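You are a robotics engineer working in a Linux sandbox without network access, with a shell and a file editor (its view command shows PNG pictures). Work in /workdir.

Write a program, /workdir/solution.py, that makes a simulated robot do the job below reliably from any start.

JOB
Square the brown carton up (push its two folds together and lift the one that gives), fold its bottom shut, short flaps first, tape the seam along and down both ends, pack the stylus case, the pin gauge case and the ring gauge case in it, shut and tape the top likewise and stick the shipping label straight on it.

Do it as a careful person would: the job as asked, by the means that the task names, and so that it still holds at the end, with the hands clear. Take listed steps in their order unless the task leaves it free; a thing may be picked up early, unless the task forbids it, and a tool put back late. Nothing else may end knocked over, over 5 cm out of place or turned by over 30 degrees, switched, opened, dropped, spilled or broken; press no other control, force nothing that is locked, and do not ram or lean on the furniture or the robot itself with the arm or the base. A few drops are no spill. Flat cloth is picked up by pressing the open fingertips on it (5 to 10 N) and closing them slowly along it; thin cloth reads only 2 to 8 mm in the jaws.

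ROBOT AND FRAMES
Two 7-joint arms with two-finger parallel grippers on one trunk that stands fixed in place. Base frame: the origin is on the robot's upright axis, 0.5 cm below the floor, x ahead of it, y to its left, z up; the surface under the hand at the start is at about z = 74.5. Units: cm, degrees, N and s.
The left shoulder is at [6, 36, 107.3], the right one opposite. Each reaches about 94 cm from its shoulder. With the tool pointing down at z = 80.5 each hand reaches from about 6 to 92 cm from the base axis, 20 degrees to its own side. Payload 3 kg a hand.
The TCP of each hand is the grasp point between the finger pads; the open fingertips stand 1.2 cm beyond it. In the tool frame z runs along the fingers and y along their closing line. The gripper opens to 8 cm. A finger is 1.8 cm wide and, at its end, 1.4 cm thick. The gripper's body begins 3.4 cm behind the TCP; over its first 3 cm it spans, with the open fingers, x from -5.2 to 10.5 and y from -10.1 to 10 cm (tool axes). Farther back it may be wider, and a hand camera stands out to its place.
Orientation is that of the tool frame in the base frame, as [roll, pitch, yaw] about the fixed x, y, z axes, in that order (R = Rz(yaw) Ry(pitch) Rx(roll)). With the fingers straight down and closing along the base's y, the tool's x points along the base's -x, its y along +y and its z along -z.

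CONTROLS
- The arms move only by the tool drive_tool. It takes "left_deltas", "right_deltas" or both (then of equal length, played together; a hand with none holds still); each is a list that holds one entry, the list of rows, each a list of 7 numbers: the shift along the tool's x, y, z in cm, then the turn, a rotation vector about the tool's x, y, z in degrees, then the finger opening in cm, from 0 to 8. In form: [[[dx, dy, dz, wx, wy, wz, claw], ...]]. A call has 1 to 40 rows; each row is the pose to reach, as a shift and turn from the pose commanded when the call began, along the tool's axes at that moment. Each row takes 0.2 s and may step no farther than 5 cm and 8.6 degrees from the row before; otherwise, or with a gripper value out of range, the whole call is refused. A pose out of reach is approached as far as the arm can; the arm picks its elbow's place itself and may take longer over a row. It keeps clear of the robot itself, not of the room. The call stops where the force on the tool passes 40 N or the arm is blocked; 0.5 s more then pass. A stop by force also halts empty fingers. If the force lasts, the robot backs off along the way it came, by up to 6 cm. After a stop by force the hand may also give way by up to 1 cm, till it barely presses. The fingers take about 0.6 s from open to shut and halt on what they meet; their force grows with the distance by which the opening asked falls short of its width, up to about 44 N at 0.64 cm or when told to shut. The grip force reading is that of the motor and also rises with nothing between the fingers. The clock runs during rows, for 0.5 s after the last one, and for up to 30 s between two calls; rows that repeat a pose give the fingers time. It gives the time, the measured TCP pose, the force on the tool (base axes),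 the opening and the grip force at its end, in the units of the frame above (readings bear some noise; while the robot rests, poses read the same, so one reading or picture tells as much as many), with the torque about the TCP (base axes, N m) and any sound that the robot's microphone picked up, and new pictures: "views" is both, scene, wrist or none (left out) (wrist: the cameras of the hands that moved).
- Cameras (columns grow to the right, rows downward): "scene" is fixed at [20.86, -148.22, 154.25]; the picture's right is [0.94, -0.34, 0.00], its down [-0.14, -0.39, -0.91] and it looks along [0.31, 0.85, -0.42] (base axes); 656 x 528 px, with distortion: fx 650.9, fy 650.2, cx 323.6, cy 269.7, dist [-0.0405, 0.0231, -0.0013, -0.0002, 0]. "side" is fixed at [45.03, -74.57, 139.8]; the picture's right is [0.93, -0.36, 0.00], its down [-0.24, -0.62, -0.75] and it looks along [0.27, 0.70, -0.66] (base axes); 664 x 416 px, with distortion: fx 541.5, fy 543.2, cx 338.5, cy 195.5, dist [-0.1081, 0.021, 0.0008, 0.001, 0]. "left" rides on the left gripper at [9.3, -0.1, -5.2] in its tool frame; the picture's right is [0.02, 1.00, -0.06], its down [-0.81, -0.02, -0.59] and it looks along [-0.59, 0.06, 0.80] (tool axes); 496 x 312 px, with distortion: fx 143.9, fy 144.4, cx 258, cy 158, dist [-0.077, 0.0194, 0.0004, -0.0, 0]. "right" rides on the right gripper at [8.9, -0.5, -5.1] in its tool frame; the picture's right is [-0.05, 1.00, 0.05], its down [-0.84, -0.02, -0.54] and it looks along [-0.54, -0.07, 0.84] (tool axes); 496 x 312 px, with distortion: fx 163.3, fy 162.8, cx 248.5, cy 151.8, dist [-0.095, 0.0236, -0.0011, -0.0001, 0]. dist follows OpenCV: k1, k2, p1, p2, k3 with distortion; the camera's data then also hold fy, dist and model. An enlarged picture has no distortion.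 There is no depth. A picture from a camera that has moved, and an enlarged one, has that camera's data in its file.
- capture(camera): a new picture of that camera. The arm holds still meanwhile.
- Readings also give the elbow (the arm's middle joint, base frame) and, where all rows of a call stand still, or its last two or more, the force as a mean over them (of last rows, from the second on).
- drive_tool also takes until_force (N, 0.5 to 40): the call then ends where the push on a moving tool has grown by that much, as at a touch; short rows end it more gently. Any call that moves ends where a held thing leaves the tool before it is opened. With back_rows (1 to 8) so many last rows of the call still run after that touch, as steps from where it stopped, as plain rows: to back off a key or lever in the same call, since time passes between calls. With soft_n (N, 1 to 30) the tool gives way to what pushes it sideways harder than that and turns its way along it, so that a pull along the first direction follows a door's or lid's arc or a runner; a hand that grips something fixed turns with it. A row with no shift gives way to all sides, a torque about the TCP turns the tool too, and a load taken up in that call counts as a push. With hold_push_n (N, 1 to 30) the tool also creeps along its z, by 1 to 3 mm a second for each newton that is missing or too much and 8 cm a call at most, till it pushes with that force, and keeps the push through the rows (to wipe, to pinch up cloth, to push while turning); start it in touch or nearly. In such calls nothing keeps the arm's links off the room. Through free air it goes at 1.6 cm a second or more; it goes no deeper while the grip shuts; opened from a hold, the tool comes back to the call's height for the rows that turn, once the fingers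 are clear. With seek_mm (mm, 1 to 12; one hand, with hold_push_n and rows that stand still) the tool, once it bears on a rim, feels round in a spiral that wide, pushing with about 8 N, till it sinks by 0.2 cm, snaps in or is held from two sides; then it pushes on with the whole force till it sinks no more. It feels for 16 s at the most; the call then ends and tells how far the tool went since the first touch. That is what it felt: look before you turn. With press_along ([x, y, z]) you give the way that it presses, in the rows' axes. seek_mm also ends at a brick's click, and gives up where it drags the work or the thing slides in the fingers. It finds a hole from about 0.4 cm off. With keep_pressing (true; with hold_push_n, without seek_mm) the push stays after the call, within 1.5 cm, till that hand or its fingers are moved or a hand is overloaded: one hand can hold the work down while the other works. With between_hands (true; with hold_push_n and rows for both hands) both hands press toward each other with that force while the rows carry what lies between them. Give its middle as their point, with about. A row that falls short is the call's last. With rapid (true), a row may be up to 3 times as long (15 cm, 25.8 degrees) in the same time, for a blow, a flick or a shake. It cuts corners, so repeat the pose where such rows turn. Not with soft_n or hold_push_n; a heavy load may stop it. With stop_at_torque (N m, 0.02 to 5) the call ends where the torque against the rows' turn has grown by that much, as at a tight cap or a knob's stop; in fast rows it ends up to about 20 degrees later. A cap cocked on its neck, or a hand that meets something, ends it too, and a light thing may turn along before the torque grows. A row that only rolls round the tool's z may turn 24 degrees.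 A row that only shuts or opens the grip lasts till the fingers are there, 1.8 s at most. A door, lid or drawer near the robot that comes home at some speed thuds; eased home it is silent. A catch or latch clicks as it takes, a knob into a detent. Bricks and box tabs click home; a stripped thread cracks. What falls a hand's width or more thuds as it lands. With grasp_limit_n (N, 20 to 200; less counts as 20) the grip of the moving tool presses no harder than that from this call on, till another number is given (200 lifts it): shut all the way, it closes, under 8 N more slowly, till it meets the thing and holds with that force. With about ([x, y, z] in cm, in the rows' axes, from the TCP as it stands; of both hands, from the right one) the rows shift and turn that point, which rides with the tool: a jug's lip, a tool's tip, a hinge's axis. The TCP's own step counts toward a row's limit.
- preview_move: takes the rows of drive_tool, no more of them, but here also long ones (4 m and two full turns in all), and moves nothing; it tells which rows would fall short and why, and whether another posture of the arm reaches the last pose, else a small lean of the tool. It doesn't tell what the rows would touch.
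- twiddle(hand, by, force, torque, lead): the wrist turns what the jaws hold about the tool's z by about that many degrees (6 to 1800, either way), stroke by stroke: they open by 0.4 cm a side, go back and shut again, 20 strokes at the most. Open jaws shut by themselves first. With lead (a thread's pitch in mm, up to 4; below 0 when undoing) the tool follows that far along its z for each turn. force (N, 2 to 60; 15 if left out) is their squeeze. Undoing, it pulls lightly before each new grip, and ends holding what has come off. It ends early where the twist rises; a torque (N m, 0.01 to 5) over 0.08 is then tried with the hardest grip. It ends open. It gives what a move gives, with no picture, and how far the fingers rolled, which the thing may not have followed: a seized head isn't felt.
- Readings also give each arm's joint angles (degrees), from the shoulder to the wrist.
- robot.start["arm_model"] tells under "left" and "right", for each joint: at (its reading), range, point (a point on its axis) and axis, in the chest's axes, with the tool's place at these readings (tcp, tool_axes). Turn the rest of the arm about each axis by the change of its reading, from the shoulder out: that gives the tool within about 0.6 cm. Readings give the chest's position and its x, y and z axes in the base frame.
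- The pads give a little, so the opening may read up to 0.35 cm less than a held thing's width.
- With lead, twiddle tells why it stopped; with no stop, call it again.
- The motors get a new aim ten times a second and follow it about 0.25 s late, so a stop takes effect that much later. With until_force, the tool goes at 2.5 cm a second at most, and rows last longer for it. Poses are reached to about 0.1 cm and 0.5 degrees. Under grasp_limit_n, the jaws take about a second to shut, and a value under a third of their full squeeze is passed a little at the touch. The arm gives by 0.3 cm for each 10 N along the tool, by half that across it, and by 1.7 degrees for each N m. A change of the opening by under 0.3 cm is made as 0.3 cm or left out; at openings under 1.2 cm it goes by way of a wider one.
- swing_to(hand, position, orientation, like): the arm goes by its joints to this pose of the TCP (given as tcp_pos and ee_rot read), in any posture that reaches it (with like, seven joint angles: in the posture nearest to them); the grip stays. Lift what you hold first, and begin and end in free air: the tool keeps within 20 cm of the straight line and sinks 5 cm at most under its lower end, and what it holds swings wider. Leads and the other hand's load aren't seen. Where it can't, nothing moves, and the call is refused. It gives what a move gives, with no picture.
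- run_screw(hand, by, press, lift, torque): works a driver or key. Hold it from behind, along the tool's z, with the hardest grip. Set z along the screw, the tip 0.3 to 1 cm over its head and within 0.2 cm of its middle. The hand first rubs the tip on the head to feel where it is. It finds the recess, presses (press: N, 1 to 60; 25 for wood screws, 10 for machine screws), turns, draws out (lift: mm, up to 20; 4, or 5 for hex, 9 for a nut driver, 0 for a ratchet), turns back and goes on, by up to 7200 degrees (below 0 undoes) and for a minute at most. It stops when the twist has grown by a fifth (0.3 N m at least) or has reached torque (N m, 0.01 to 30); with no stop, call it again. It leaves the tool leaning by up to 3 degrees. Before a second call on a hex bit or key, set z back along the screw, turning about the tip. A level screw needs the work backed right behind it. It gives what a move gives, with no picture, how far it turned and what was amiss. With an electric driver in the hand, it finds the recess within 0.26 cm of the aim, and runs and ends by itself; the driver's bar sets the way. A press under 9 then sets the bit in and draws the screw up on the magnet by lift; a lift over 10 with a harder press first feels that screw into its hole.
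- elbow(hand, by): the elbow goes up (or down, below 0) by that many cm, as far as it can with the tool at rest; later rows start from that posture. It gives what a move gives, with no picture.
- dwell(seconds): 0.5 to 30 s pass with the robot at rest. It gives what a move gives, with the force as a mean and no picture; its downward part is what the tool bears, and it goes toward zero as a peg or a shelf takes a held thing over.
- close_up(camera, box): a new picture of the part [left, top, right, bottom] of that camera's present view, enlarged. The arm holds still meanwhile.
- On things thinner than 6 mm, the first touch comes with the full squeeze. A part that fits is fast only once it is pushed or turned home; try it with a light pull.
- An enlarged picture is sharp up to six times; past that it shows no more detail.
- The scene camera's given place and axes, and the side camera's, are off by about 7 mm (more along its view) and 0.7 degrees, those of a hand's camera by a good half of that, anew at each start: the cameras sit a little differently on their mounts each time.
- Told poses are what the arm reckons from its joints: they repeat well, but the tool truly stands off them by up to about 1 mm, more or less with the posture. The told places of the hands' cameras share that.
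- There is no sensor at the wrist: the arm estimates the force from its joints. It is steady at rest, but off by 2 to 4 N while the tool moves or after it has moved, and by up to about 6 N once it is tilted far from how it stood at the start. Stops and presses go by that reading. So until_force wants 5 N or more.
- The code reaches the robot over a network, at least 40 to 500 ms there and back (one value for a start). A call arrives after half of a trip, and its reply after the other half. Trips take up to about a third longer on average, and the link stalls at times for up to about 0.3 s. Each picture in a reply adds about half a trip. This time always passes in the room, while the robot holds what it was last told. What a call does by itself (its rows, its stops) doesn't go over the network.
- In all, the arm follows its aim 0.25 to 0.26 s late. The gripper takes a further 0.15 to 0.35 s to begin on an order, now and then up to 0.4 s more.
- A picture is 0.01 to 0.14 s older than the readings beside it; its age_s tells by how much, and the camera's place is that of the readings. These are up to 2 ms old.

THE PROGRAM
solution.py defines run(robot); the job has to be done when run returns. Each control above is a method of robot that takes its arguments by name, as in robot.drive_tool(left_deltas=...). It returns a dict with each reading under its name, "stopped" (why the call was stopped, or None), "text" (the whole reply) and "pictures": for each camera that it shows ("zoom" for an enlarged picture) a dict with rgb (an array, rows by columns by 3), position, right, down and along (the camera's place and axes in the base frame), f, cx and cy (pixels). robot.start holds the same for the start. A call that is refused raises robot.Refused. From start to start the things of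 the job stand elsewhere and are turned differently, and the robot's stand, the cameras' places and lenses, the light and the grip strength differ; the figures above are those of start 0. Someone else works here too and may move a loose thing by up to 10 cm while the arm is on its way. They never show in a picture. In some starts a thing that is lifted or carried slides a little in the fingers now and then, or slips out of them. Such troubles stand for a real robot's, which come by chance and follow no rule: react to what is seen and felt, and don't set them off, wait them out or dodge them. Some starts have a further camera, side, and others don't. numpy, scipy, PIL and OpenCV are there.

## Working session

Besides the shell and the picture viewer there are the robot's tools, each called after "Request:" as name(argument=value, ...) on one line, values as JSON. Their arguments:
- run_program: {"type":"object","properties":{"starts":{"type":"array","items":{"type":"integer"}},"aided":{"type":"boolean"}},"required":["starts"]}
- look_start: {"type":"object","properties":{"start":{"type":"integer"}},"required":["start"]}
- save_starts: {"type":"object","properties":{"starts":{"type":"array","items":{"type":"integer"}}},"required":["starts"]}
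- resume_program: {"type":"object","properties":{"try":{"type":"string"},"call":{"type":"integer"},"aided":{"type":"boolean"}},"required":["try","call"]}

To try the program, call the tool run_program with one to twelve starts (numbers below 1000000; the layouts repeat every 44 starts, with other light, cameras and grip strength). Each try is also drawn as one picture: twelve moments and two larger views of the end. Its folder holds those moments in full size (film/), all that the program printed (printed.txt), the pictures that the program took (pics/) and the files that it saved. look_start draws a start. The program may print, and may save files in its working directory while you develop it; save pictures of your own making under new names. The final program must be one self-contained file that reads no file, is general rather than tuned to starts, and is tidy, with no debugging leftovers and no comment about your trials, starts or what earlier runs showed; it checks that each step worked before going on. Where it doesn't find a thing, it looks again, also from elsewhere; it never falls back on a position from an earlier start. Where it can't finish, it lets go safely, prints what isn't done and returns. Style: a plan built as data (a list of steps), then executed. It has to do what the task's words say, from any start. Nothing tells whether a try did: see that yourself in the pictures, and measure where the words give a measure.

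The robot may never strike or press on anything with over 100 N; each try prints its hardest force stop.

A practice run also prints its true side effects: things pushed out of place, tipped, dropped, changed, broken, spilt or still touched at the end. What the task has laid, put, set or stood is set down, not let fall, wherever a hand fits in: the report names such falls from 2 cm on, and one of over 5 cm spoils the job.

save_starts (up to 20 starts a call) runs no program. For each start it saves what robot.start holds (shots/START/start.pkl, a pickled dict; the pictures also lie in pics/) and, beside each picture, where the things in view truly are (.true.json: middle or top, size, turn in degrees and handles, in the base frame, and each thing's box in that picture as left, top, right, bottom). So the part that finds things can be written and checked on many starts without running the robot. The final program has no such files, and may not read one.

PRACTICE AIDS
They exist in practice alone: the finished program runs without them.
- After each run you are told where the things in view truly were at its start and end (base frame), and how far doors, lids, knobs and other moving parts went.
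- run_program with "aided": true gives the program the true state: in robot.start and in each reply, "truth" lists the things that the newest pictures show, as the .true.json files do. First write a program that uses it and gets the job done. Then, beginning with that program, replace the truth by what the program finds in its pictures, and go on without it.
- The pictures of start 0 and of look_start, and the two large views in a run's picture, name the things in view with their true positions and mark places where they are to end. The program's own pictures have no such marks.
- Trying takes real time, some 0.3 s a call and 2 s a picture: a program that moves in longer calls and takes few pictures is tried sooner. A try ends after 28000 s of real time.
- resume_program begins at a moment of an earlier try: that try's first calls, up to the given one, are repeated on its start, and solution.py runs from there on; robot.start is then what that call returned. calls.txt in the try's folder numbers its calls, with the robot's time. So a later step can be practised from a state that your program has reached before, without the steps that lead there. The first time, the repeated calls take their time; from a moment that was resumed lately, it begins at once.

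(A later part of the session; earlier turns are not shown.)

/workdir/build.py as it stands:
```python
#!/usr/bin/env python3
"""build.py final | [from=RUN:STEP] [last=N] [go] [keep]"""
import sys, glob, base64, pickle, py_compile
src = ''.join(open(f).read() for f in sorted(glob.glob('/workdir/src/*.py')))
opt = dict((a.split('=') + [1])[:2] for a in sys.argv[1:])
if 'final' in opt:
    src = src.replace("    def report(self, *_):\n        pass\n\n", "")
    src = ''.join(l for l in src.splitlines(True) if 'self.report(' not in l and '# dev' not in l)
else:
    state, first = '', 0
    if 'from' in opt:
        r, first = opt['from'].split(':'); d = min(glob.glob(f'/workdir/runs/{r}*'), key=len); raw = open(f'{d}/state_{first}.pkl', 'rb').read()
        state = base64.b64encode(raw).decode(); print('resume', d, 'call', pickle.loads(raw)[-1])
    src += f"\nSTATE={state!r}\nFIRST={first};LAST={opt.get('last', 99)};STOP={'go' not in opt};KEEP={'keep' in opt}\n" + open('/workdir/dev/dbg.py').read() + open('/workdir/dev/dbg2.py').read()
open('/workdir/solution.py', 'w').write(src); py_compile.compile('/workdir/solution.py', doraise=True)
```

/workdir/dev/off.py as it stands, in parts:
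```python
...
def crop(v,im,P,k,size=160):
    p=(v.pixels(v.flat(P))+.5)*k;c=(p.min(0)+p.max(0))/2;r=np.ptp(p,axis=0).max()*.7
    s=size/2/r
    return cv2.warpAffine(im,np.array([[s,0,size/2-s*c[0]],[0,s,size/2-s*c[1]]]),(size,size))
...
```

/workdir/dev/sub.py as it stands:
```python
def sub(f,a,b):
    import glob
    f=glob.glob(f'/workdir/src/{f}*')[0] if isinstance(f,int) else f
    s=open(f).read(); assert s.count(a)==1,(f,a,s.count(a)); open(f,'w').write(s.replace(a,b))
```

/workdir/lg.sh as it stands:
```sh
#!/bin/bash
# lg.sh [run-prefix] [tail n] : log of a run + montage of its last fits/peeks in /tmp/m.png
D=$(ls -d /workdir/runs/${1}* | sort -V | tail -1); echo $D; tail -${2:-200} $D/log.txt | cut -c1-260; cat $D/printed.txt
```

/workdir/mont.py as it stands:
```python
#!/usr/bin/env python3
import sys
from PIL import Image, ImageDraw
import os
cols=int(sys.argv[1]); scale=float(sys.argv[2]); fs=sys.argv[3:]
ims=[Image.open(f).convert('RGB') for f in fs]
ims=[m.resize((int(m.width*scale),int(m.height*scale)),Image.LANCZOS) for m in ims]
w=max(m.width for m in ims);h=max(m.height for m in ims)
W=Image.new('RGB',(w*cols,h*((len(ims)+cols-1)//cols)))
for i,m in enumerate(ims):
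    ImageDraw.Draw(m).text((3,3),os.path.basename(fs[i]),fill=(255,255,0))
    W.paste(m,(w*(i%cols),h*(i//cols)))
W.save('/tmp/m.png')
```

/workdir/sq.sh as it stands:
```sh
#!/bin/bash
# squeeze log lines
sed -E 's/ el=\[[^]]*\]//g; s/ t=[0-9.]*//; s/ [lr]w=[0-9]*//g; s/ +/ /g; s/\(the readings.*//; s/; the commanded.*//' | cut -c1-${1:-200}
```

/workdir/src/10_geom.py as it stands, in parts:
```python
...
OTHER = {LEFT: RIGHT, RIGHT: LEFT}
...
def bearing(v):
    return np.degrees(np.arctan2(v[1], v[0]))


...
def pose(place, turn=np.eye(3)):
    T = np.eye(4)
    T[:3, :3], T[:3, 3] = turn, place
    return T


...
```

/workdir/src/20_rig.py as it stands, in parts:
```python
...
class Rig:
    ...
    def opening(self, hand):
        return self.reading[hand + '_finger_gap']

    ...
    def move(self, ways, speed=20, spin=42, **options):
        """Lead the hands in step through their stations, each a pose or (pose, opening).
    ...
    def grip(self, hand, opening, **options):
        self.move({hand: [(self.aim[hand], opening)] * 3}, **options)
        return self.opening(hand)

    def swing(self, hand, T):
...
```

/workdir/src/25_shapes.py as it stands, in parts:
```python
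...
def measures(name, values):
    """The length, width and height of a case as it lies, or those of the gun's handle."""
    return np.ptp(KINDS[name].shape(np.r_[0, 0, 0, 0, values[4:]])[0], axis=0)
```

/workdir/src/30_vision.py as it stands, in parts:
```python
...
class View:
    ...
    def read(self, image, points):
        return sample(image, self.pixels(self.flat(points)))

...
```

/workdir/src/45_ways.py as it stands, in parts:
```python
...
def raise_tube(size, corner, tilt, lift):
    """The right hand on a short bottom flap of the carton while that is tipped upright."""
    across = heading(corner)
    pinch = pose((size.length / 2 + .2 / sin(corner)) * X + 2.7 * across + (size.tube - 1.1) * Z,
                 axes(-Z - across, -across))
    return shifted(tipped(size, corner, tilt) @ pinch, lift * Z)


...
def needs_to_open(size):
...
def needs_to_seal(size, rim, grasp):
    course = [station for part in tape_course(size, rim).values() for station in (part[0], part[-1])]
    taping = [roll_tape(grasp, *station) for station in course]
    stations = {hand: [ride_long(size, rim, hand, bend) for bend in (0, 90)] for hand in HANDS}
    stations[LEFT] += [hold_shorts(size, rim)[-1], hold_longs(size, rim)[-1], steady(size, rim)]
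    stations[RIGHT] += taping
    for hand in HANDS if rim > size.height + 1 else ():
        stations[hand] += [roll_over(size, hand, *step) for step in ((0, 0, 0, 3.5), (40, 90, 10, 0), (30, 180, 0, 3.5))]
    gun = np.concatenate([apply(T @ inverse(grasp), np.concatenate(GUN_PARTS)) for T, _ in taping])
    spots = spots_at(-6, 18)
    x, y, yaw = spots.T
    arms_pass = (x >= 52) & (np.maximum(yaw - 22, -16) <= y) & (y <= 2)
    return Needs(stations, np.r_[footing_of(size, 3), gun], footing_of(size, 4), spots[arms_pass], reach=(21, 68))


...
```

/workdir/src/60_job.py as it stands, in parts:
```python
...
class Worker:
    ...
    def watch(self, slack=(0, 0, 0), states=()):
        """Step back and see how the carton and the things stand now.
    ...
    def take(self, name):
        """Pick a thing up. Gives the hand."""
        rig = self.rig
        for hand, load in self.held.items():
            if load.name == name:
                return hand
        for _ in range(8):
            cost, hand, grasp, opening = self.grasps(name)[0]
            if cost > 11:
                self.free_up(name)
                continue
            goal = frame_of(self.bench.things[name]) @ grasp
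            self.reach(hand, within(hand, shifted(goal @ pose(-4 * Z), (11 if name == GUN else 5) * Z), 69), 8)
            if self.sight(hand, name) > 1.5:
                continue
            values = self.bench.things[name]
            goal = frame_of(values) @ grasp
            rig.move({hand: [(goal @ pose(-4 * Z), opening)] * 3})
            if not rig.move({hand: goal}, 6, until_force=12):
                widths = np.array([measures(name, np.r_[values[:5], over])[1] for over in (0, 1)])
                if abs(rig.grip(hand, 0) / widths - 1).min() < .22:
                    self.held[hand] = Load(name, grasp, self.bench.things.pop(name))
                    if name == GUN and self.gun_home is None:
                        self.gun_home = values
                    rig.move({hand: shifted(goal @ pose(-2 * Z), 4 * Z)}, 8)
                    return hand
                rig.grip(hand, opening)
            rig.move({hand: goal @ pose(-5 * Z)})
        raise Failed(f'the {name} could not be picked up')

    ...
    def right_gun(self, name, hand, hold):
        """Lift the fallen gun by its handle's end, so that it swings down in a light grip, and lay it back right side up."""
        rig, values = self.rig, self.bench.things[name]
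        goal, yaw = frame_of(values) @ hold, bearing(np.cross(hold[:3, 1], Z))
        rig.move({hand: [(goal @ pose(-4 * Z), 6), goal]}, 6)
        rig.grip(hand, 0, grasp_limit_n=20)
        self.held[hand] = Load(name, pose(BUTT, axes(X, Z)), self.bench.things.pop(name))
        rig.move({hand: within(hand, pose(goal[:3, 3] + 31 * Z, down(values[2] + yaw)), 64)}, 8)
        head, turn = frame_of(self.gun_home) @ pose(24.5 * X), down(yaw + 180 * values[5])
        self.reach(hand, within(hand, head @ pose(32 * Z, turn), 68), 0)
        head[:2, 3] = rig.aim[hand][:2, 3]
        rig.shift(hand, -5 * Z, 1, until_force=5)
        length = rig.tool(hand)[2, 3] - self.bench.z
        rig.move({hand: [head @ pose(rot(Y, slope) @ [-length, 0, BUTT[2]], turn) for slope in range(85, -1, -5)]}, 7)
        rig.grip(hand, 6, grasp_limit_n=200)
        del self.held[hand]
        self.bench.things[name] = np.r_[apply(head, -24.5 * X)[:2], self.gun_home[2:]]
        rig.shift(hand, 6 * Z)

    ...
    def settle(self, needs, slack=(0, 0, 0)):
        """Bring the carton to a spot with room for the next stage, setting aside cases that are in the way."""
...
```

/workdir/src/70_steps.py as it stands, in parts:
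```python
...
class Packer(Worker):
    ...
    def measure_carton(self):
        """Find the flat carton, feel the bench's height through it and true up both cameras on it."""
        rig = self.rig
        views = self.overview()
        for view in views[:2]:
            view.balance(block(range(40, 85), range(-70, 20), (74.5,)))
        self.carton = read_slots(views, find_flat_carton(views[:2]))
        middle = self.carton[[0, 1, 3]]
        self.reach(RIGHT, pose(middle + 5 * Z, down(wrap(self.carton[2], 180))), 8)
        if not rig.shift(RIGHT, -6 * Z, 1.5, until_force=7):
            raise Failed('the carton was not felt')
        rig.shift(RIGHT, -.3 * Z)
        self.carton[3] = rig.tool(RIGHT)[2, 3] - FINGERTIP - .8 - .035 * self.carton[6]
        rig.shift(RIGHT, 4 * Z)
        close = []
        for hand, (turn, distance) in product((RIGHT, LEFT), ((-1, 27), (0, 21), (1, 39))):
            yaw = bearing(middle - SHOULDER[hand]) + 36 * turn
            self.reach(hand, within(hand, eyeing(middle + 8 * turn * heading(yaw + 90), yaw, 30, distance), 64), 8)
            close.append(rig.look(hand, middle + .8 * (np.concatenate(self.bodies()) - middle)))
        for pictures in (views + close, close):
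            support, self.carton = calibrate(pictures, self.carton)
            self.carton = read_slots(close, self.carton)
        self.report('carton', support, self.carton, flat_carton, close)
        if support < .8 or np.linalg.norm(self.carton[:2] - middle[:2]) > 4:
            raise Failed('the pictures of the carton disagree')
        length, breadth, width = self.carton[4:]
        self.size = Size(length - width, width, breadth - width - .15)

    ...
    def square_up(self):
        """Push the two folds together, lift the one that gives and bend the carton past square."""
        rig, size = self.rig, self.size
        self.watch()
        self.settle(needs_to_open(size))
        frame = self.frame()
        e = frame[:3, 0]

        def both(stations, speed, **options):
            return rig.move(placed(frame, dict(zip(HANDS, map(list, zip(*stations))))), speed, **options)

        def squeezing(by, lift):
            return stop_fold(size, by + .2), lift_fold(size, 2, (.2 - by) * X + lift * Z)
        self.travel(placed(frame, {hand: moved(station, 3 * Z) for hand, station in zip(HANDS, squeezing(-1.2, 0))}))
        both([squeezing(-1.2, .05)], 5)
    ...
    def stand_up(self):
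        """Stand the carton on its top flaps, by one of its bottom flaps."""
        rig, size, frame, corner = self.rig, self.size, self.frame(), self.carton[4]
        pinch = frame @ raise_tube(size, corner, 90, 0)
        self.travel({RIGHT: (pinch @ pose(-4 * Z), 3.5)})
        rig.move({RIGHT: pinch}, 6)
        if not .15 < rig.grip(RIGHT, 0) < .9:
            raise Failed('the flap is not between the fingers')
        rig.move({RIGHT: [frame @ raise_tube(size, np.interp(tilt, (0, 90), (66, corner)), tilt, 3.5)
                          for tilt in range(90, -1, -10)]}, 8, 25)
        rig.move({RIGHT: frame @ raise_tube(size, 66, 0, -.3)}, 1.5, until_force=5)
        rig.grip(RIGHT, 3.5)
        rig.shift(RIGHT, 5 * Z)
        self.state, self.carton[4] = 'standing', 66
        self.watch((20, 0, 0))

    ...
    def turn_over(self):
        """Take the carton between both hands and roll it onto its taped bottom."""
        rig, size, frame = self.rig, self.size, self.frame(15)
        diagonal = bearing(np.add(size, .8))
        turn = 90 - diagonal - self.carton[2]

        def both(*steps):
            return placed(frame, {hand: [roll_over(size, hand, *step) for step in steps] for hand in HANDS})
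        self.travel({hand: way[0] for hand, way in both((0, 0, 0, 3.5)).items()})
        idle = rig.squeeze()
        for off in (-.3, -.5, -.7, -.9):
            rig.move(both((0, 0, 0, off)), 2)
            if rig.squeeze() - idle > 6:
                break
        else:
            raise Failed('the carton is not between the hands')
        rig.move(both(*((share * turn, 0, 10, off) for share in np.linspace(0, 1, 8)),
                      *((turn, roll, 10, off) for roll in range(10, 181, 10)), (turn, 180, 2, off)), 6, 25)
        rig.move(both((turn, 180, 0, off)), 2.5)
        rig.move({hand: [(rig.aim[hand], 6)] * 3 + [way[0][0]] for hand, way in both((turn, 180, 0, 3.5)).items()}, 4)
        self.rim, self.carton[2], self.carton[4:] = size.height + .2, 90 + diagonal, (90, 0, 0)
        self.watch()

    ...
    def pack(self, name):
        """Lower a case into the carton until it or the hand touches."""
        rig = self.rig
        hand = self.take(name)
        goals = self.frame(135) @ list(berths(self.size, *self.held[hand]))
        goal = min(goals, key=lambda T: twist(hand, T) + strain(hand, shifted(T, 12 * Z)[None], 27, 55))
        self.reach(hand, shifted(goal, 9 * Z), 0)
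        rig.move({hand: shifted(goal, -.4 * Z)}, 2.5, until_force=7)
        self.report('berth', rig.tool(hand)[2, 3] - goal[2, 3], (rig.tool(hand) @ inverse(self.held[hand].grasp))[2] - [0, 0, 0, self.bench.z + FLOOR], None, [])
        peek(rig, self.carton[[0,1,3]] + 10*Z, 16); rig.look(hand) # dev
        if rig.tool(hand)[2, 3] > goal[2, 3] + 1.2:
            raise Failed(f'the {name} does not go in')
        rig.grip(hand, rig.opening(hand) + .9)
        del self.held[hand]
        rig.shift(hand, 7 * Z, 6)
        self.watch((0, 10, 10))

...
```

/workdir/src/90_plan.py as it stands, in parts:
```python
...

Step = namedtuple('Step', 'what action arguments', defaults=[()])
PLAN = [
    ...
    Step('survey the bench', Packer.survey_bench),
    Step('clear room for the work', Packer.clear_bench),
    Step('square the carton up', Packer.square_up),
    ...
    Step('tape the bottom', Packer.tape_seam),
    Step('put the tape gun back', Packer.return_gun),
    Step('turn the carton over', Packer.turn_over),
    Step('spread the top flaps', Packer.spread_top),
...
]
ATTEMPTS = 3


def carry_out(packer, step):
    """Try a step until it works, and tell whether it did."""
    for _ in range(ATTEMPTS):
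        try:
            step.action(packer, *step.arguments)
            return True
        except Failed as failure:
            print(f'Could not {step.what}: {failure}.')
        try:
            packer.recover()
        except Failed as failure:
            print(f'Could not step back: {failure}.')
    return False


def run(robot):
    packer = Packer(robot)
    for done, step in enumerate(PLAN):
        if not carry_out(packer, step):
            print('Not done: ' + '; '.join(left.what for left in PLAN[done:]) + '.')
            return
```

Request:
resume_program(try="114_start26", call=333)

```text
start 26: the program ran to its end; ended at 826 s after 8 calls; force stops 1, the hardest at 79 N; side effects: none; picture: runs/115_start26/film.png
truly, at the start (base frame, cm): brown carton middle [49.2, -24.6, 73.4], turned -29.0 degrees; stylus case middle [58.0, -3.1, 74.6], turned 149.0 degrees; brown carton inside top [47.3, -28.0, 81.0], turned -29.0 degrees; pin gauge case middle [74.2, -7.5, 74.8], turned -27.0 degrees; ring gauge case middle [65.8, 9.9, 74.9], turned -70.0 degrees; shipping label middle [77.6, 3.6, 80.8], turned -94.0 degrees; brown carton left bottom flap middle [44.0, -30.7, 74.1], turned to 0.0 degrees (shut 90.0, open 0.0); label feeder middle [80.2, 3.5, 77.0], turned -94.0 degrees; brown carton front bottom flap middle [45.1, -31.8, 73.4], turned to 0.0 degrees (shut 90.0, open 0.0); brown carton back bottom flap middle [58.0, -39.0, 74.3], turned to 0.0 degrees (shut 90.0, open 0.0); brown carton left wall middle [47.9, -23.9, 74.1], turned to 2.0 degrees (shut 90.0, open 0.0); brown carton right bottom flap middle [59.5, -39.4, 73.7], turned to -0.0 degrees (shut 90.0, open 0.0); brown carton back wall middle [62.0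, -31.8, 74.3], turned to 178.0 degrees (shut 90.0, open 0.0); brown carton left top flap middle [51.7, -17.0, 74.1], turned to 0.0 degrees (shut 90.0, open 0.0); brown carton front top flap middle [53.2, -17.4, 73.4], turned to 0.0 degrees (shut 90.0, open 0.0); brown carton back top flap middle [66.1, -24.6, 74.3], turned to 0.0 degrees (shut 90.0, open 0.0)
truly, at the end (base frame, cm): brown carton middle [56.9, -4.1, 77.9], turned 6.0 degrees; pin gauge case middle [52.9, -11.1, 75.5], turned 96.0 degrees; shipping label middle [77.6, 3.6, 80.8], turned -94.0 degrees; red tape gun middle [54.1, -65.5, 76.1], turned -46.0 degrees; brown carton front top flap middle [57.1, -5.8, 85.7], turned to 27.4 degrees (shut 90.0, open 0.0); brown carton left top flap middle [52.4, -12.1, 82.4], turned to 84.2 degrees (shut 90.0, open 0.0); carton leaflet middle [88.7, -40.9, 86.5], turned -96.0 degrees
truly, parts that move: brown carton left bottom flap turns from 90 (shut) to 0 (open) degrees: 0 at the start, 0 to 0 on the way, 0 at the end; brown carton front bottom flap turns from 90 (shut) to 0 (open) degrees: 0 at the start, 0 to 0 on the way, 0 at the end; brown carton back bottom flap turns from 90 (shut) to 0 (open) degrees: 0 at the start, 0 to 0 on the way, 0 at the end; brown carton left wall turns from 90 (shut) to 0 (open) degrees: 2 at the start, 2 to 89.8 on the way, 89.7 at the end; brown carton right bottom flap turns from 90 (shut) to 0 (open) degrees: -0 at the start, -0 to -0 on the way, -0 at the end; brown carton back wall turns from 90 (shut) to 0 (open) degrees: 178 at the start, 90.2 to 178 on the way, 90.3 at the end; brown carton left top flap turns from 90 (shut) to 0 (open) degrees: 0 at the start, 0 to 100.9 on the way, 84.2 at the end; brown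 carton front top flap turns from 90 (shut) to 0 (open) degrees: 0 at the start, -5.3 to 88.6 on the way, 27.4 at the end
```

```bash
cd /workdir && ./lg.sh 115 110 | ./sq.sh 160 | tail -n +17
```

```text
(no output)
```

```bash
cd /workdir && ./lg.sh 115 110 | cut -c1-330; tail -3 runs/115_start26/calls.txt | cut -c1-600; ./mont.py 2 1 runs/115_start26/film/11*.png runs/115_start26/pics/$(ls runs/115_start26/pics | grep scene.png | tail -1)
```

```text
/workdir/runs/115_start26
== 17 tape the top (call 333)
#334 t=820.1 r:[ 49.6 -63.4 90.6] e=0.18 F=[ 0 1 -1] g=8.0  
   tape gun 0.81 46.31 -60.11 313.94 73.18 1.01 0.00 
   tape gun 0.93 46.28 -60.16 314.36 73.18 1.01 0.00 
#337 t=822.4 r:[ 49.2 -63.2 79.6] e=0.24 F=[-1 0 -1] g=6.0  
#338 t=824.6 r:[ 49.7 -63.6 75.7] e=0.19 F=[-1 -1 1] g=6.0  
#339 t=825.8 r:[ 49.7 -63.6 75.7] e=0.17 F=[-0 -0 -2] g=2.2  stopped in row 1 (right hand): the force on the tool passed its limit at 79 N (the readings are from after the stop); the commanded pose is now the measured one
!! Jolt('stopped in row 1 (right hand): the force on the tool passed its limit at 79 N (the readings are from after the stop); the commanded pose is now the measured one') ['tape_seam:1760', 'raise_gun:1738', 'take:1399', 'grip:262']
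339 825.8 s drive_tool
340 825.9 s capture
341 826.1 s close_up
```

View /tmp/m.png

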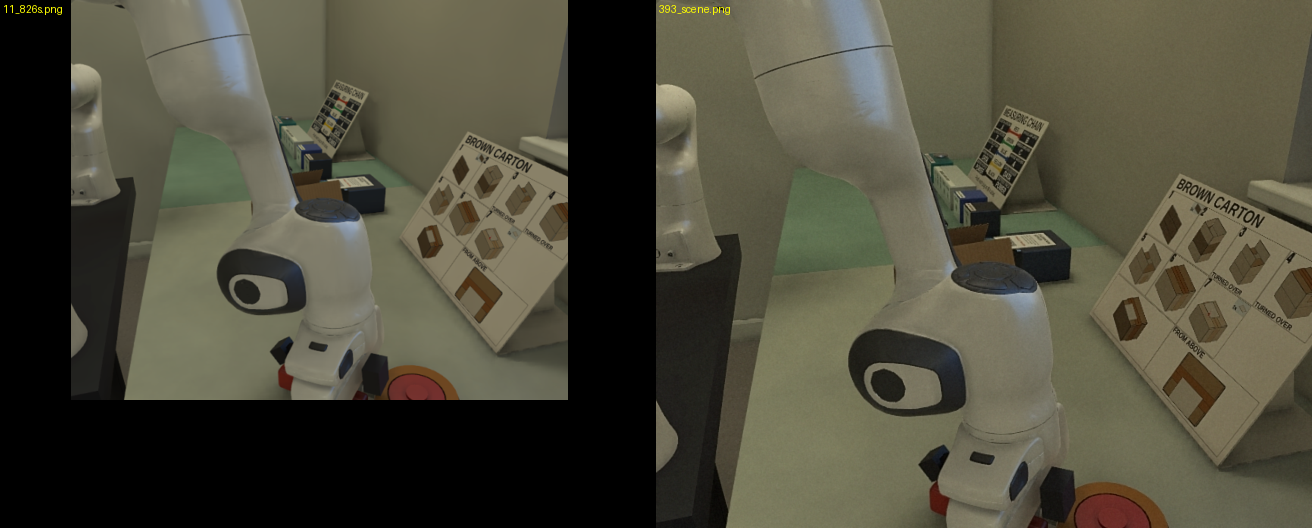

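```bash
cd /workdir; for f in runs/*/log.txt; do awk -v f=$f '/^==/{s=$0} /passed its limit/ && !/^!!/{match($0,/limit at [0-9]+/); a=substr($0,RSTART+9,RLENGTH-9); match($0,/row [0-9]+ \([a-z]+/); r=substr($0,RSTART,RLENGTH); match($0,/F=\[[^]]*\]/); print substr(f,6,12), a, r, substr($0,RSTART,RLENGTH), substr(s,4,32)}' $f; done | tail -60
```

```text
005_start2/l 65 row 2 (left F=[-0.3 -0.9  1.8] 
007_start2/l 44 row 5 (right F=[-0.7  1.2  1.2] 
012_start2/l 40 row 5 (left F=[-1.8  1.1  1.7] 
013_start2/l 45 row 6 (right F=[-1.9  2.   1.6] 
015_start2/l 48 row 3 (right F=[-0.7  0.2  4.6] 
025_start2/l 40 row 2 (right F=[-0.6  1.7  3.9] 
027_start2/l 43 row 3 (left F=[-1.7  5.4  1. ] 
028_start2/l 58 row 5 (left F=[-1.3  1.   0.4] 
034_start2/l 49 row 5 (right F=[ 4.9  4.4 -0.6] 
038_start2/l 45 row 3 (right F=[ 3.9  3.4 -6.1] 
050_start2/l 41 row 5 (left F=[-3 2 4] 2 square the carton up (call 24)
055_start2/l 40 row 11 (right F=[-3 1 1] 2 square the carton up (call 24)
058_start2/l 43 row 8 (right F=[-2 3 5] 5 fold the long bottom flaps (ca
060_start2/l 40 row 20 (left F=[-4 6 6] 4 fold the short bottom flaps (c
064_start2/l 44 row 10 (left F=[0 0 6] 5 fold the long bottom flaps (ca
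079_start2/l 43 row 5 (left F=[-0 1 1] 9 x (call 148)
080_start2/l 50 row 4 (left F=[-2 5 2] 9 x (call 148)
081_start2/l 52 row 20 (right F=[ 4 3 -1] 13 raise the top flaps (call 228
083_start2/l 48 row 20 (left F=[2 3 1] 13 raise the top flaps (call 228
085_start2/l 47 row 6 (left F=[-1 -1 2] 15 fold the long top flaps (call
088_start2/l 62 row 17 (left F=[ 2 3 -4] 16 tape the top (call 283)
094_start2/l 50 row 17 (left F=[ 1 3 -4] 16 tape the top (call 283)
098_start2/l 40 row 3 (right F=[-2 3 0] 2 square the carton up (call 28)
102_start23/ 47 row 19 (left F=[ 4 -3 -4] 6 tape the bottom (call 146)
108_start2/l 40 row 3 (left F=[-0 -0 0] 2 square the carton up (call 32)
108_start21/ 40 row 4 (right F=[-1 -2 0] 2 square the carton up (call 48)
108_start23/ 47 row 4 (right F=[ 6 -6 13] 5 fold the long bottom flaps (ca
108_start23/ 52 row 3 (right F=[ 5 -5 10] 5 fold the long bottom flaps (ca
108_start26/ 40 row 3 (right F=[-0 0 -1] 2 square the carton up (call 28)
110_start12/ 40 row 4 (right F=[-1 3 0] 3 square the carton up (call 65)
110_start2/l 40 row 3 (left F=[-1 -1 2] 3 square the carton up (call 65)
110_start21/ 40 row 7 (left F=[-2 -3 1] 2 clear room for the work (call 
113_start26/ 46 row 21 (left F=[2 2 1] 16 fold the long top flaps (call
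113_start26/ 49 row 3 (left F=[2 1 1] 16 fold the long top flaps (call
115_start26/ 79 row 1 (right F=[-0 -0 -2] 17 tape the top (call 333)
```

```bash
cd /workdir && sed -n '/== 7 tape/,/== 8/p' runs/110_start39/log.txt | sed -E 's/ t=[0-9.]+//' | cut -c1-260 | sed -n '28,40p'; cat dev/kin.py | head -60; cat dev/off.py | head -50; grep -h "q=" runs/1{08,09,10}_*/log.txt | sed -E 's/ t=[0-9.]+//' | cut -c1-150 | head -20
```

```text
#163 r:[ 60.3 -0.8 109.6] e=0.13 F=[ 2 1 -3] g=2.2  
#164 r:[ 60.3 -0.8 109.5] e=0.25 F=[3 1 2] g=2.2  heard: rip
#165 r:[ 60.3 -0.9 109.5] e=0.45 F=[ 2 0 10] g=2.2  
#166 r:[ 59 -0.7 109.5] e=0.45 F=[ 4 -0 8] g=2.2  heard: rip
#167 l:[53.4 6.3 91.2] e=0.09 F=[-2 -1 -2] g=7.0  
#168 l:[53.4 6.3 91 ] e=0.09 F=[-1 -2 -2] g=7.0  
#169 l:[53.5 6.3 90.8] e=0.22 F=[-2 -1 1] g=7.0  
#170 l:[53.5 6.3 90.8] e=0.43 F=[-3 -1 9] g=7.0  
#171 l:[53.5 6.2 90.8] e=0.69 F=[-3 -1 13] g=7.0  
#172 l:[53.5 6.3 90.8] e=0.93 F=[-3 -1 21] g=7.0  
#173 r:[ 42 1 109.6] e=0.49 F=[ 5 -0 9] g=2.2  heard: rip, rip, rip, rip
#174 r:[ 26 2.6 103.2] e=1.87 F=[ 2 1 -4] g=2.2 q=[ 34 -30 30 167 164 46 -33]  right hand out of reach, approached as far as the arm can: row 37 (row 37: joint 5 at its end (1 is at the shoulder); short by 0.6 cm and 2.0 degrees)
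!! OutOfReach('a pose is out of reach') ['tape_seam:1719', 'roll:1703', 'move:206', 'follow:214']
import numpy as np
from scipy.spatial.transform import Rotation as Rot
LO=np.array([-164,-99,-164,6,-164,-33,-209.]); HI=np.array([164,99,164,174,164,179,119.])
SH={'left':np.array([6,36,107.3]),'right':np.array([6,-36,107.3])}
SG={'right':np.ones(7),'left':np.array([-1,1,-1,1,-1,1,-1.])}
HOME=np.array([0,0,0,120,0,60,0.])
OFF=np.array([[0,0,0],[0,0,0],[0,0,31.6],[8.25,0,0],[-8.25,0,38.4],[0,0,0],[-8.8,0,0]],float)
def chain(h,q):
    p=SH[h].copy();R=np.eye(3);P=[];A=[];Rs=[]
    sg=SG[h]
    for i,a in enumerate(np.radians(q)*sg):
        p=p+R@OFF[i];c,s=np.cos(a),np.sin(a)
        R=R@(np.array([[c,0,s],[0,1,0],[-s,0,c]]) if i%2 else np.array([[c,-s,0],[s,c,0],[0,0,1]]))
        P.append(p);A.append(sg[i]*R[:,1 if i%2 else 2]);Rs.append(R)
    T=np.eye(4);T[:3,:3]=R;T[:3,3]=p+20.7*R[:,2]
    return T,np.array(P),np.array(A),Rs
def ik(h,T,q,it=30,pull=0.,home=HOME):
    q=np.array(q,float)
    for k in range(it):
        F,P,A,_=chain(h,q)
        e=np.r_[(T[:3,3]-F[:3,3])/30,Rot.from_matrix(T[:3,:3]@F[:3,:3].T).as_rotvec()]
        J=np.vstack([np.cross(A,F[:3,3]-P).T/30,A.T])
        Ji=J.T@np.linalg.inv(J@J.T+1e-3*np.eye(6))
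        d=np.degrees(Ji@e)
        if pull and k<it-6:
            gq=(home-q)*np.array([1,1,1,.3,.5,.3,.1])+2*np.maximum(0,LO+25-q)-2*np.maximum(0,q-HI+25)
            d+=pull*(np.eye(7)-Ji@J)@gq
        elif np.linalg.norm(e)<1e-3: break
        q=np.clip(q+d*min(1,20/(np.abs(d).max()+1e-9)),LO,HI)
    return q,np.linalg.norm(e)*30
def margin(q): return np.minimum(q-LO,HI-q).min()
def follow(h,Ts,q=HOME,pull=.1,show=True):
    from lib0 import blend,gap
    A=chain(h,q)[0]
    for B in Ts:
        d,a=gap(A,B);n=max(1,int(max(d/5,a/10)));worst=0;m=999
        for k in range(n):
            q,e=ik(h,blend(A,B,(k+1)/n),q,12,pull);worst=max(worst,e);m=min(m,margin(q))
        A=B;P=chain(h,q)[1]
        if show: print(h,'q',q.round(0),'err %.1f margin %.0f'%(worst,m),'elbow',P[3].round(0),'wrist',P[5].round(0))
    return q
import sys,glob,json,pickle,time
sys.path.insert(0,'/workdir/dev')
from PIL import Image
import u
for f in sorted(glob.glob('/workdir/src/*.py')): exec(compile(open(f).read(),f,'exec'))
np.set_printoptions(precision=2,suppress=True,linewidth=200)
def start_view(i,h):
    s=pickle.load(open(f'/workdir/shots/{i}/start.pkl','rb'))
    T=pose(s[h+'_tcp_pos'],Rotation.from_euler('xyz',s[h+'_ee_rot'],degrees=True).as_matrix())
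    v=View(s['pictures'][h],T,8,{'mount':np.zeros(6)})
    v.balance(block(range(40,85),range(-70,20),(74,)))
    return v
def draw(v,bodies,im=None,col=(0,255,0),k=1):
    im=cv2.resize(np.uint8(v.picture['rgb']*(.6+.4*v.clear[...,None])),None,fx=k,fy=k,interpolation=cv2.INTER_CUBIC) if im is None else im
    if bodies:
        a,b,s,n=outline(bodies,v);c=np.concatenate(bodies)
        for p in v.pixels(v.flat(c[a]+s*(c[b]-c[a]))):
            if abs(p).max()<5000: cv2.circle(im,tuple(int(x) for x in (p+.5)*k),1,col,-1)
    return im
def crop(v,im,P,k,size=160):
    p=(v.pixels(v.flat(P))+.5)*k;c=(p.min(0)+p.max(0))/2;r=np.ptp(p,axis=0).max()*.7
    s=size/2/r
    return cv2.warpAffine(im,np.array([[s,0,size/2-s*c[0]],[0,s,size/2-s*c[1]]]),(size,size))
def sheet(ims,cols,f='/tmp/m.png'):
    h=max(i.shape[0] for i in ims);w=max(i.shape[1] for i in ims)
    out=np.zeros((h*((len(ims)-1)//cols+1),w*cols,3),np.uint8)
    for n,i in enumerate(ims):
        if i.ndim==2: i=np.dstack([i]*3)
        out[n//cols*h:n//cols*h+i.shape[0],n%cols*w:n%cols*w+i.shape[1]]=i
    Image.fromarray(out).save(f)
def rep(f):
    what,state,size,rim,prior,values,vs,truth=pickle.load(open(f,'rb')); views=[]
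    for pic,tool,clear,eye in vs:
        v=View(pic,tool,0,eye); v.clear=np.float32(clear); views.append(v)
    return dict(what=what,state=state,size=size and Size(*size),rim=rim,prior=prior,values=values,views=views,truth=truth)
def state(run,k):
    d=min(glob.glob(f'/workdir/runs/{run}*'),key=len); st=pickle.load(open(f'{d}/state_{k}.pkl','rb'))[0]
    p=Packer.__new__(Packer); p.__dict__.update(st); p.size=Size(*p.size)
    b=Bench.__new__(Bench); b.__dict__=p.bench; p.bench=b
    b.things={n:np.r_[v,0][:6] for n,v in b.things.items()}; p.__dict__.setdefault('gun_home',None)
    return p
#72 l:[ 42 -15.4 96.2] e=0.19 F=[-3 2 1] g=7.2 q=[-49 -49 105 129 160 38 62] el=[ -4 12 126] r:[ 64.7 -39.5 96.2] e=0.05 F=[ 1 2 -0] g=7.2 lw=67 rw=67
#95 l:[ 39.6 -14.8 94.9] e=0.09 F=[-1 1 3] g=7.1 q=[-46 -48 105 132 163 39 58] el=[ -6 13 127] r:[ 61.5 -39.4 95 ] e=0.10 F=[ 1 -1 -0] g=7.1 lw=66 rw=
#96 l:[ 41.9 -18.5 94.9] e=0.05 F=[-3 5 1] g=5.6 q=[-53 -51 110 124 162 36 61] el=[ -3 10 125] r:[ 59.2 -35.7 95 ] e=0.16 F=[ 2 -4 1] g=5.6 lb=5 lw=71
#112 r:[ 50.6 -21.3 82.2] e=0.07 F=[-1 1 3] g=3.5 q=[-74 -58 112 150 160 43 -74] el=[ 6 -7 122] lw=67 rw=67 
#113 r:[ 50.6 -21.3 82.2] e=0.06 F=[-1 1 3] g=0.3 q=[-74 -58 112 150 160 43 -74] el=[ 6 -7 122] lw=65 rw=65 
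#96 r:[ 50.4 -24.2 83.5] e=0.07 F=[-1 2 -1] g=3.5 q=[ 2 12 10 150 161 36 -131] lw=58 rw=58 
#97 r:[ 50.5 -24.1 83.4] e=0.05 F=[-0 3 -1] g=0.3 q=[ 2 12 10 150 161 36 -132] lw=56 rw=56 
#126 l:[ 45.4 -14.2 94.9] e=0.06 F=[-0 -1 3] g=7.2 q=[ 10 23 41 122 162 26 -3] r:[ 65.4 -40.8 94.9] e=0.06 F=[ 0 -0 1] g=7.2 lw=67 rw=67 
#127 l:[ 47.3 -18.2 95 ] e=0.13 F=[-2 3 2] g=5.7 q=[ 17 28 36 113 164 22 -5] r:[ 63.4 -36.8 95 ] e=0.13 F=[ 0 -3 0] g=5.7 lb=4 lw=71 rb=4 rw=71 @54.9,
#143 l:[ 38.1 34.4 113.9] e=1.90 F=[ 3 -0 -0] g=0.0 r:[ 44.4 -10.1 108.7] e=8.00 F=[1 1 1] g=0.0 q=[ -37 99 125 129 -83 124 -209] lb=64 lw=87 rb=64 rw
#145 r:[ 44.2 -10.1 108.7] e=17.86 F=[1 0 1] g=0.0 q=[ -37 98 125 130 -83 124 -208] lb=64 lw=87 rb=64 rw=87 right hand out of reach, approached as far
#218 r:[ 25.8 1.6 103.2] e=0.06 F=[-1 2 -2] g=2.2 q=[ 53 -25 -1 170 142 55 -40]  
#219 r:[ 25.3 1.6 101.1] e=0.13 F=[-4 1 -2] g=2.2 q=[ 52 -21 0 171 145 60 -48]  
#220 r:[ 25.6 1.6 101.2] e=0.21 F=[-8 1 -3] g=2.2 q=[ 52 -21 -0 170 144 60 -47]  heard: rip
#221 r:[25.8 1.6 97 ] e=0.20 F=[-8 0 1] g=2.3 q=[ 50 -11 -1 170 144 68 -52]  heard: rip
#258 r:[ 73.8 -23.7 91.6] e=0.06 F=[-0 -0 1] g=8.0 q=[ 16 36 -5 90 -5 57 114]  
#57 r:[65.9 -5 77.8] e=0.23 F=[0 2 5] g=0.0 q=[ 6 55 34 110 45 -32 -57] lw=2 
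#58 r:[65.9 -5 77.8] e=0.23 F=[1 2 4] g=0.0 q=[ 6 55 34 110 45 -32 -57] lw=2 
#59 r:[65.7 -5 81.6] e=0.13 F=[-1 3 -2] g=0.0 q=[ 10 47 30 113 49 -27 -55] lw=2 
#109 l:[43.4 -9.5 93.6] e=0.25 F=[ 0 1 -2] g=7.4 q=[ 99 18 -49 135 163 38 24] r:[ 65.7 -31.8 93.6] e=0.07 F=[-2 0 -1] g=7.4 lw=67 rw=67 
```

```bash
cd /workdir
python3 - <<'E'
exec(open('dev/sub.py').read())
sub(45,'& (y <= 2)','& (y <= np.minimum(yaw, 2))')
sub(20,'''        self.move({hand: [(self.aim[hand], opening)] * 3}, **options)
        return self.opening(hand)
''','''        self.move({hand: [(self.aim[hand], opening)] * 3}, 1, **options)
        return self.opening(hand)

    def clasp(self, hand, width, **options):
        """Shut the fingers on a hard thing, meeting it in small steps so that they don't strike it."""
        self.move({hand: [(self.aim[hand], width + gap) for gap in np.arange(1.2, -.5, -.32)]}, 1, **options)
        return self.grip(hand, 0)
''')
sub(60,'''                if abs(rig.grip(hand, 0) / widths - 1).min() < .22:''','''                if abs(rig.clasp(hand, measures(name, values)[1]) / widths - 1).min() < .22:''')
sub(60,'''        rig.grip(hand, 0, grasp_limit_n=20)''','''        rig.clasp(hand, measures(name, values)[1], grasp_limit_n=20)''')
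sub(60,'''            rig.move({hand: [(goal @ pose(-4 * Z), 6), goal]}, 6)
            rig.grip(hand, 0)
''','''            rig.move({hand: [(goal @ pose(-4 * Z), 6), goal]}, 6)
            rig.clasp(hand, measures(name, values)[1])
''')
sub(70,'''        rig, size = self.rig, self.size
        self.watch()
        self.settle(needs_to_open(size))''','''        rig, size = self.rig, self.size
        self.watch()
        if self.state != 'flat':
            return
        self.settle(needs_to_open(size))''')
sub(70,'''        pinch = frame @ raise_tube(size, corner, 90, 0)
''','''        if self.state == 'standing':
            return self.watch()
        pinch = frame @ raise_tube(size, corner, 90, 0)
''')
sub(70,'''        diagonal = bearing(np.add(size, .8))
''','''        if self.rim < size.height + 1:
            return self.watch()
        diagonal = bearing(np.add(size, .8))
''')
sub(70,'''        rig = self.rig
        hand = self.take(name)
        goals''','''        rig = self.rig
        if name not in self.bench.things:
            return self.watch((0, 10, 10))
        hand = self.take(name)
        goals''')
sub(70,'goal[2, 3] + 1.2:','goal[2, 3] + 3.5:')
sub(90,'''Step = namedtuple('Step', 'what action arguments', defaults=[()])''','''Step = namedtuple('Step', 'what action arguments needed', defaults=[(), True])''')
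sub(90,'Packer.clear_bench)','Packer.clear_bench, needed=False)')
sub(90,'''Packer.return_gun),
    Step('peel''','''Packer.return_gun, needed=False),
    Step('peel''')
sub(90,'ATTEMPTS = 3\n','''ATTEMPTS = 4
MISHAPS = Failed, ValueError, LookupError, ArithmeticError, cv2.error
''')
sub(90,'''        except Failed as failure:
            print(f'Could not {step.what}''','''        except MISHAPS as failure:
            print(f'Could not {step.what}''')
sub(90,'''        except Failed as failure:
            print(f'Could not step back''','''        except MISHAPS as failure:
            print(f'Could not step back''')
sub(90,'if not carry_out(packer, step):','if not carry_out(packer, step) and step.needed:')
E
./build.py from=114_start26:17
```

```text
resume /workdir/runs/114_start26 call 333
```

Request:
resume_program(try="114_start26", call=333)

```text
start 26: the program ran to its end; ended at 1004 s after 80 calls; force stops 0; side effects: none; picture: runs/116_start26/film.png
truly, at the start (base frame, cm): brown carton middle [49.2, -24.6, 73.4], turned -29.0 degrees; stylus case middle [58.0, -3.1, 74.6], turned 149.0 degrees; brown carton inside top [47.3, -28.0, 81.0], turned -29.0 degrees; pin gauge case middle [74.2, -7.5, 74.8], turned -27.0 degrees; ring gauge case middle [65.8, 9.9, 74.9], turned -70.0 degrees; shipping label middle [77.6, 3.6, 80.8], turned -94.0 degrees; brown carton left bottom flap middle [44.0, -30.7, 74.1], turned to 0.0 degrees (shut 90.0, open 0.0); label feeder middle [80.2, 3.5, 77.0], turned -94.0 degrees; brown carton front bottom flap middle [45.1, -31.8, 73.4], turned to 0.0 degrees (shut 90.0, open 0.0); brown carton back bottom flap middle [58.0, -39.0, 74.3], turned to 0.0 degrees (shut 90.0, open 0.0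); brown carton left wall middle [47.9, -23.9, 74.1], turned to 2.0 degrees (shut 90.0, open 0.0); brown carton right bottom flap middle [59.5, -39.4, 73.7], turned to -0.0 degrees (shut 90.0, open 0.0); brown carton back wall middle [62.0, -31.8, 74.3], turned to 178.0 degrees (shut 90.0, open 0.0); brown carton left top flap middle [51.7, -17.0, 74.1], turned to 0.0 degrees (shut 90.0, open 0.0); brown carton front top flap middle [53.2, -17.4, 73.4], turned to 0.0 degrees (shut 90.0, open 0.0); brown carton back top flap middle [66.1, -24.6, 74.3], turned to 0.0 degrees (shut 90.0, open 0.0)
truly, at the end (base frame, cm): brown carton middle [57.1, -3.8, 77.9], turned 5.0 degrees; shipping label middle [57.9, -13.9, 82.6], turned -85.0 degrees; brown carton front top flap middle [57.4, -7.5, 82.4], turned to 90.2 degrees (shut 90.0, open 0.0); brown carton back top flap middle [58.2, -15.1, 82.4], turned to 90.3 degrees (shut 90.0, open 0.0); brown carton left top flap middle [52.5, -11.8, 82.0], turned to 90.0 degrees (shut 90.0, open 0.0); brown carton back wall middle [58.5, -18.8, 77.9], turned to 90.2 degrees (shut 90.0, open 0.0)
truly, parts that move: brown carton left bottom flap turns from 90 (shut) to 0 (open) degrees: 0 at the start, 0 to 0 on the way, 0 at the end; brown carton front bottom flap turns from 90 (shut) to 0 (open) degrees: 0 at the start, 0 to 90 on the way, 90 at the end; brown carton back bottom flap turns from 90 (shut) to 0 (open) degrees: 0 at the start, 0 to 90 on the way, 90 at the end; brown carton left wall turns from 90 (shut) to 0 (open) degrees: 2 at the start, 2 to 89.8 on the way, 89.8 at the end; brown carton right bottom flap turns from 90 (shut) to 0 (open) degrees: -0 at the start, -0 to 89.7 on the way, 89.7 at the end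; brown carton back wall turns from 90 (shut) to 0 (open) degrees: 178 at the start, 90.2 to 178 on the way, 90.2 at the end; brown carton left top flap turns from 90 (shut) to 0 (open) degrees: 0 at the start, 0 to 90 on the way, 90 at the end; brown carton front top flap turns from 90 (shut) to 0 (open) degrees: 0 at the start, 0 to 90.3 on the way, 90.2 at the end
```

```bash
cd /workdir && ./lg.sh 116 130 | ./sq.sh 160 | grep -vE "^#3(3[4-8]|4[1-9])"
```

```text
/workdir/runs/116_start26
== 17 tape the top (call 333)
 tape gun 0.81 46.31 -60.14 314.10 73.18 1.01 0.00 
 tape gun 0.94 46.28 -60.18 314.34 73.18 1.01 0.00 
#339 r:[ 49.6 -63.6 75.6] e=0.30 F=[-0 0 -0] g=2.2 
#340 r:[ 49.5 -63.6 75.6] e=0.32 F=[-2 -2 0] g=2.2 
 grasp 0.61 4.70 2.52 7.41 
#351 l:[ 50.8 -12.6 83.8] e=0.69 F=[-1 2 12] g=1.4 
#352 l:[ 50.8 -12.6 83.8] e=0.88 F=[-2 3 15] g=1.4 
#353 r:[72.5 -9.8 96.8] e=0.07 F=[-1 2 -5] g=2.2 
#354 r:[72.1 -9.8 96.8] e=0.09 F=[-2 1 -6] g=2.2 
#355 r:[71.6 -9.9 96.7] e=0.08 F=[ 0 2 -5] g=2.2 
#356 r:[71.2 -9.9 96.8] e=0.14 F=[ 3 2 -4] g=2.2 heard: rip
#357 r:[ 71 -10 100.8] e=0.17 F=[ 3 1 -6] g=2.2 heard: rip
#358 r:[ 64.8 -10.5 103 ] e=0.08 F=[-2 2 -4] g=2.2 
#359 r:[ 64.8 -10.5 102.8] e=0.10 F=[-2 -0 -5] g=2.2 
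#360 r:[ 64.8 -10.5 102.8] e=0.26 F=[-3 1 2] g=2.2 heard: rip
#361 r:[ 64.8 -10.5 102.8] e=0.46 F=[-2 1 5] g=2.2 
#362 r:[ 63.8 -10.6 102.7] e=0.54 F=[-0 1 4] g=2.2 heard: rip
#363 l:[58.1 -4.7 83.9] e=0.13 F=[-0 1 2] g=7.0 
#364 l:[58.1 -4.8 83.9] e=0.30 F=[0 1 6] g=7.0 
#365 l:[58.2 -4.8 83.9] e=0.52 F=[ 0 2 10] g=7.0 
#366 l:[58.2 -4.9 83.9] e=0.79 F=[ 0 2 16] g=7.0 
#367 l:[58.3 -4.9 83.9] e=1.03 F=[-0 2 20] g=7.0 
#368 r:[ 49.7 -12.1 102.8] e=0.57 F=[-0 1 7] g=2.2 heard: rip, rip, rip, rip
#369 r:[ 32.6 -13.8 95.2] e=0.28 F=[-1 2 -4] g=2.2 q=[ -6 -5 11 169 95 86 -43] 
#370 r:[ 31.8 -13.9 92.8] e=0.16 F=[-5 -0 -4] g=2.2 q=[ -6 1 11 168 95 86 -54] heard: rip
#371 r:[ 32 -13.8 92.8] e=0.20 F=[-10 -0 -3] g=2.2 
#372 r:[ 32.4 -13.7 92.8] e=0.19 F=[-11 1 -5] g=2.2 
#373 r:[ 32.7 -13.7 92.8] e=0.18 F=[-11 1 -4] g=2.3 
#374 r:[ 33 -13.7 92.8] e=0.13 F=[-10 -1 -5] g=2.3 heard: rip
#375 r:[ 33.2 -13.7 89.3] e=0.18 F=[-11 1 -3] g=2.3 heard: rip, snap, rip
#376 r:[ 41.8 -12.8 96 ] e=0.15 F=[-10 1 -3] g=2.4 heard: rip, snap
#377 r:[ 37.1 -13.4 104.3] e=0.37 F=[-2 1 -6] g=2.2 
#378 r:[ 63 -22.9 119.2] e=0.38 F=[-3 1 -5] g=2.2 
#379 l:[57.9 -2.7 88.8] e=0.17 F=[ 0 1 -2] g=7.0 
== 18 put the tape gun back (call 379)
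#380 r:[ 50 -63.5 78.6] e=0.23 F=[-2 -2 -5] g=2.2 l:[ 40 16.4 113 ] e=0.23 F=[ 2 0 -1] g=0.0 
#381 r:[ 50 -63.5 75.6] e=0.21 F=[-0 0 -3] g=2.2 
#382 r:[ 50 -63.5 75.6] e=0.20 F=[-0 0 -0] g=5.2 
#383 r:[ 49.4 -63 81.4] e=0.15 F=[ 0 0 -2] g=5.2 
#384 r:[ 40 -39.6 113.3] e=0.23 F=[-0 -0 -1] g=0.0 
 carton 0.80 57.89 -11.37 5.10 73.18 90.00 90.00 90.08 
== 19 peel the label off the feeder (call 386)
#387 l:[73.6 6.5 96.3] e=0.21 F=[1 1 0] g=8.0 
 shipping label 0.82 77.66 3.73 -3.92 80.73 1.00 0.00 
 shipping label 0.97 77.66 3.73 -3.92 80.73 1.00 0.00 
 spot 0.11 57.89 -11.37 5.10 
#390 l:[69 4.2 83.7] e=0.17 F=[-0 2 -2] g=2.5 
#391 l:[73.1 3.9 82.6] e=0.19 F=[-1 1 -2] g=2.5 
#392 l:[73.1 3.9 82.6] e=0.19 F=[-0 1 -2] g=0.0 
#393 l:[70.5 4.1 93.6] e=0.14 F=[ 0 2 -2] g=0.0 
 left on feeder 0.34 77.66 3.73 -3.92 80.73 1.00 0.00 
== 20 stick the label on (call 394)
#395 l:[ 56.5 -14.1 93.6] e=0.14 F=[ 1 1 -2] g=0.0 r:[ 40.1 -46 113.2] e=0.26 F=[-0 2 -1] g=0.0 
#396 l:[ 53.5 -14.4 84.6] e=0.16 F=[0 0 2] g=0.0 
#397 r:[ 64.4 -28.7 87 ] e=0.28 F=[-1 -0 -1] g=0.0 
#398 r:[ 61.3 -16.8 84 ] e=0.28 F=[-2 -0 -0] g=0.0 
#399 r:[ 61.3 -16.8 83.9] e=0.41 F=[-2 1 3] g=0.0 
#400 r:[ 61.4 -16.9 83.9] e=0.57 F=[-3 1 7] g=0.0 
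#401 r:[ 61.4 -16.8 83.9] e=0.74 F=[-3 -0 11] g=0.0 
#402 l:[ 53.8 -14.4 84.9] e=0.59 F=[5 1 8] g=1.4 
#403 l:[ 47.5 -14.9 85.4] e=0.09 F=[ 1 2 -2] g=1.5 
#404 r:[ 64.3 -28.7 86.9] e=0.22 F=[-2 -1 -1] g=0.0 
== 21 press the label down (call 404)
#405 l:[ 62 -13.7 84.6] e=0.18 F=[ 1 -1 -1] g=2.5 r:[ 40.1 -45.5 113.2] e=0.24 F=[ 0 1 -1] g=0.0 
#406 l:[ 62.1 -13.6 83.9] e=0.77 F=[-4 4 12] g=2.5 
#409 l:[ 54.1 -14.3 84.5] e=0.04 F=[ 0 1 -1] g=2.5 
#410 l:[ 54.5 -10.5 98 ] e=0.02 F=[ 0 -0 -1] g=8.0 r:[ 40.1 -42.4 113.2] e=0.20 F=[-2 0 -2] g=0.0 
 shipping label 0.90 58.10 -13.99 4.86 82.30 1.00 0.00 
 shipping label 1.00 58.10 -13.99 4.86 82.30 1.00 0.00 
== 22 take the hands clear (call 412)
#413 l:[ 40 16.6 113.1] e=0.14 F=[ 0 -0 -2] g=0.0 r:[ 40.1 -39.3 113.3] e=0.28 F=[-1 1 -2] g=0.0 
== end (call 413)
```

```bash
cd /workdir && ls runs/116_start26/pics | tail -14 | grep png; python3 -c "
from PIL import Image
im=Image.open('runs/116_start26/film.png'); im.crop((0,600,1280,1000)).save('/tmp/a.png')"; ./mont.py 2 1 runs/116_start26/fit_41[12]*.jpg $(ls runs/116_start26/pics/*zoom.png | tail -2 | head -1) runs/116_start26/film/11*.png
```

```text
444_left.png
445_zoom.png
450_left.png
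464_scene.png
465_zoom.png
468_left.png
469_zoom.png
```

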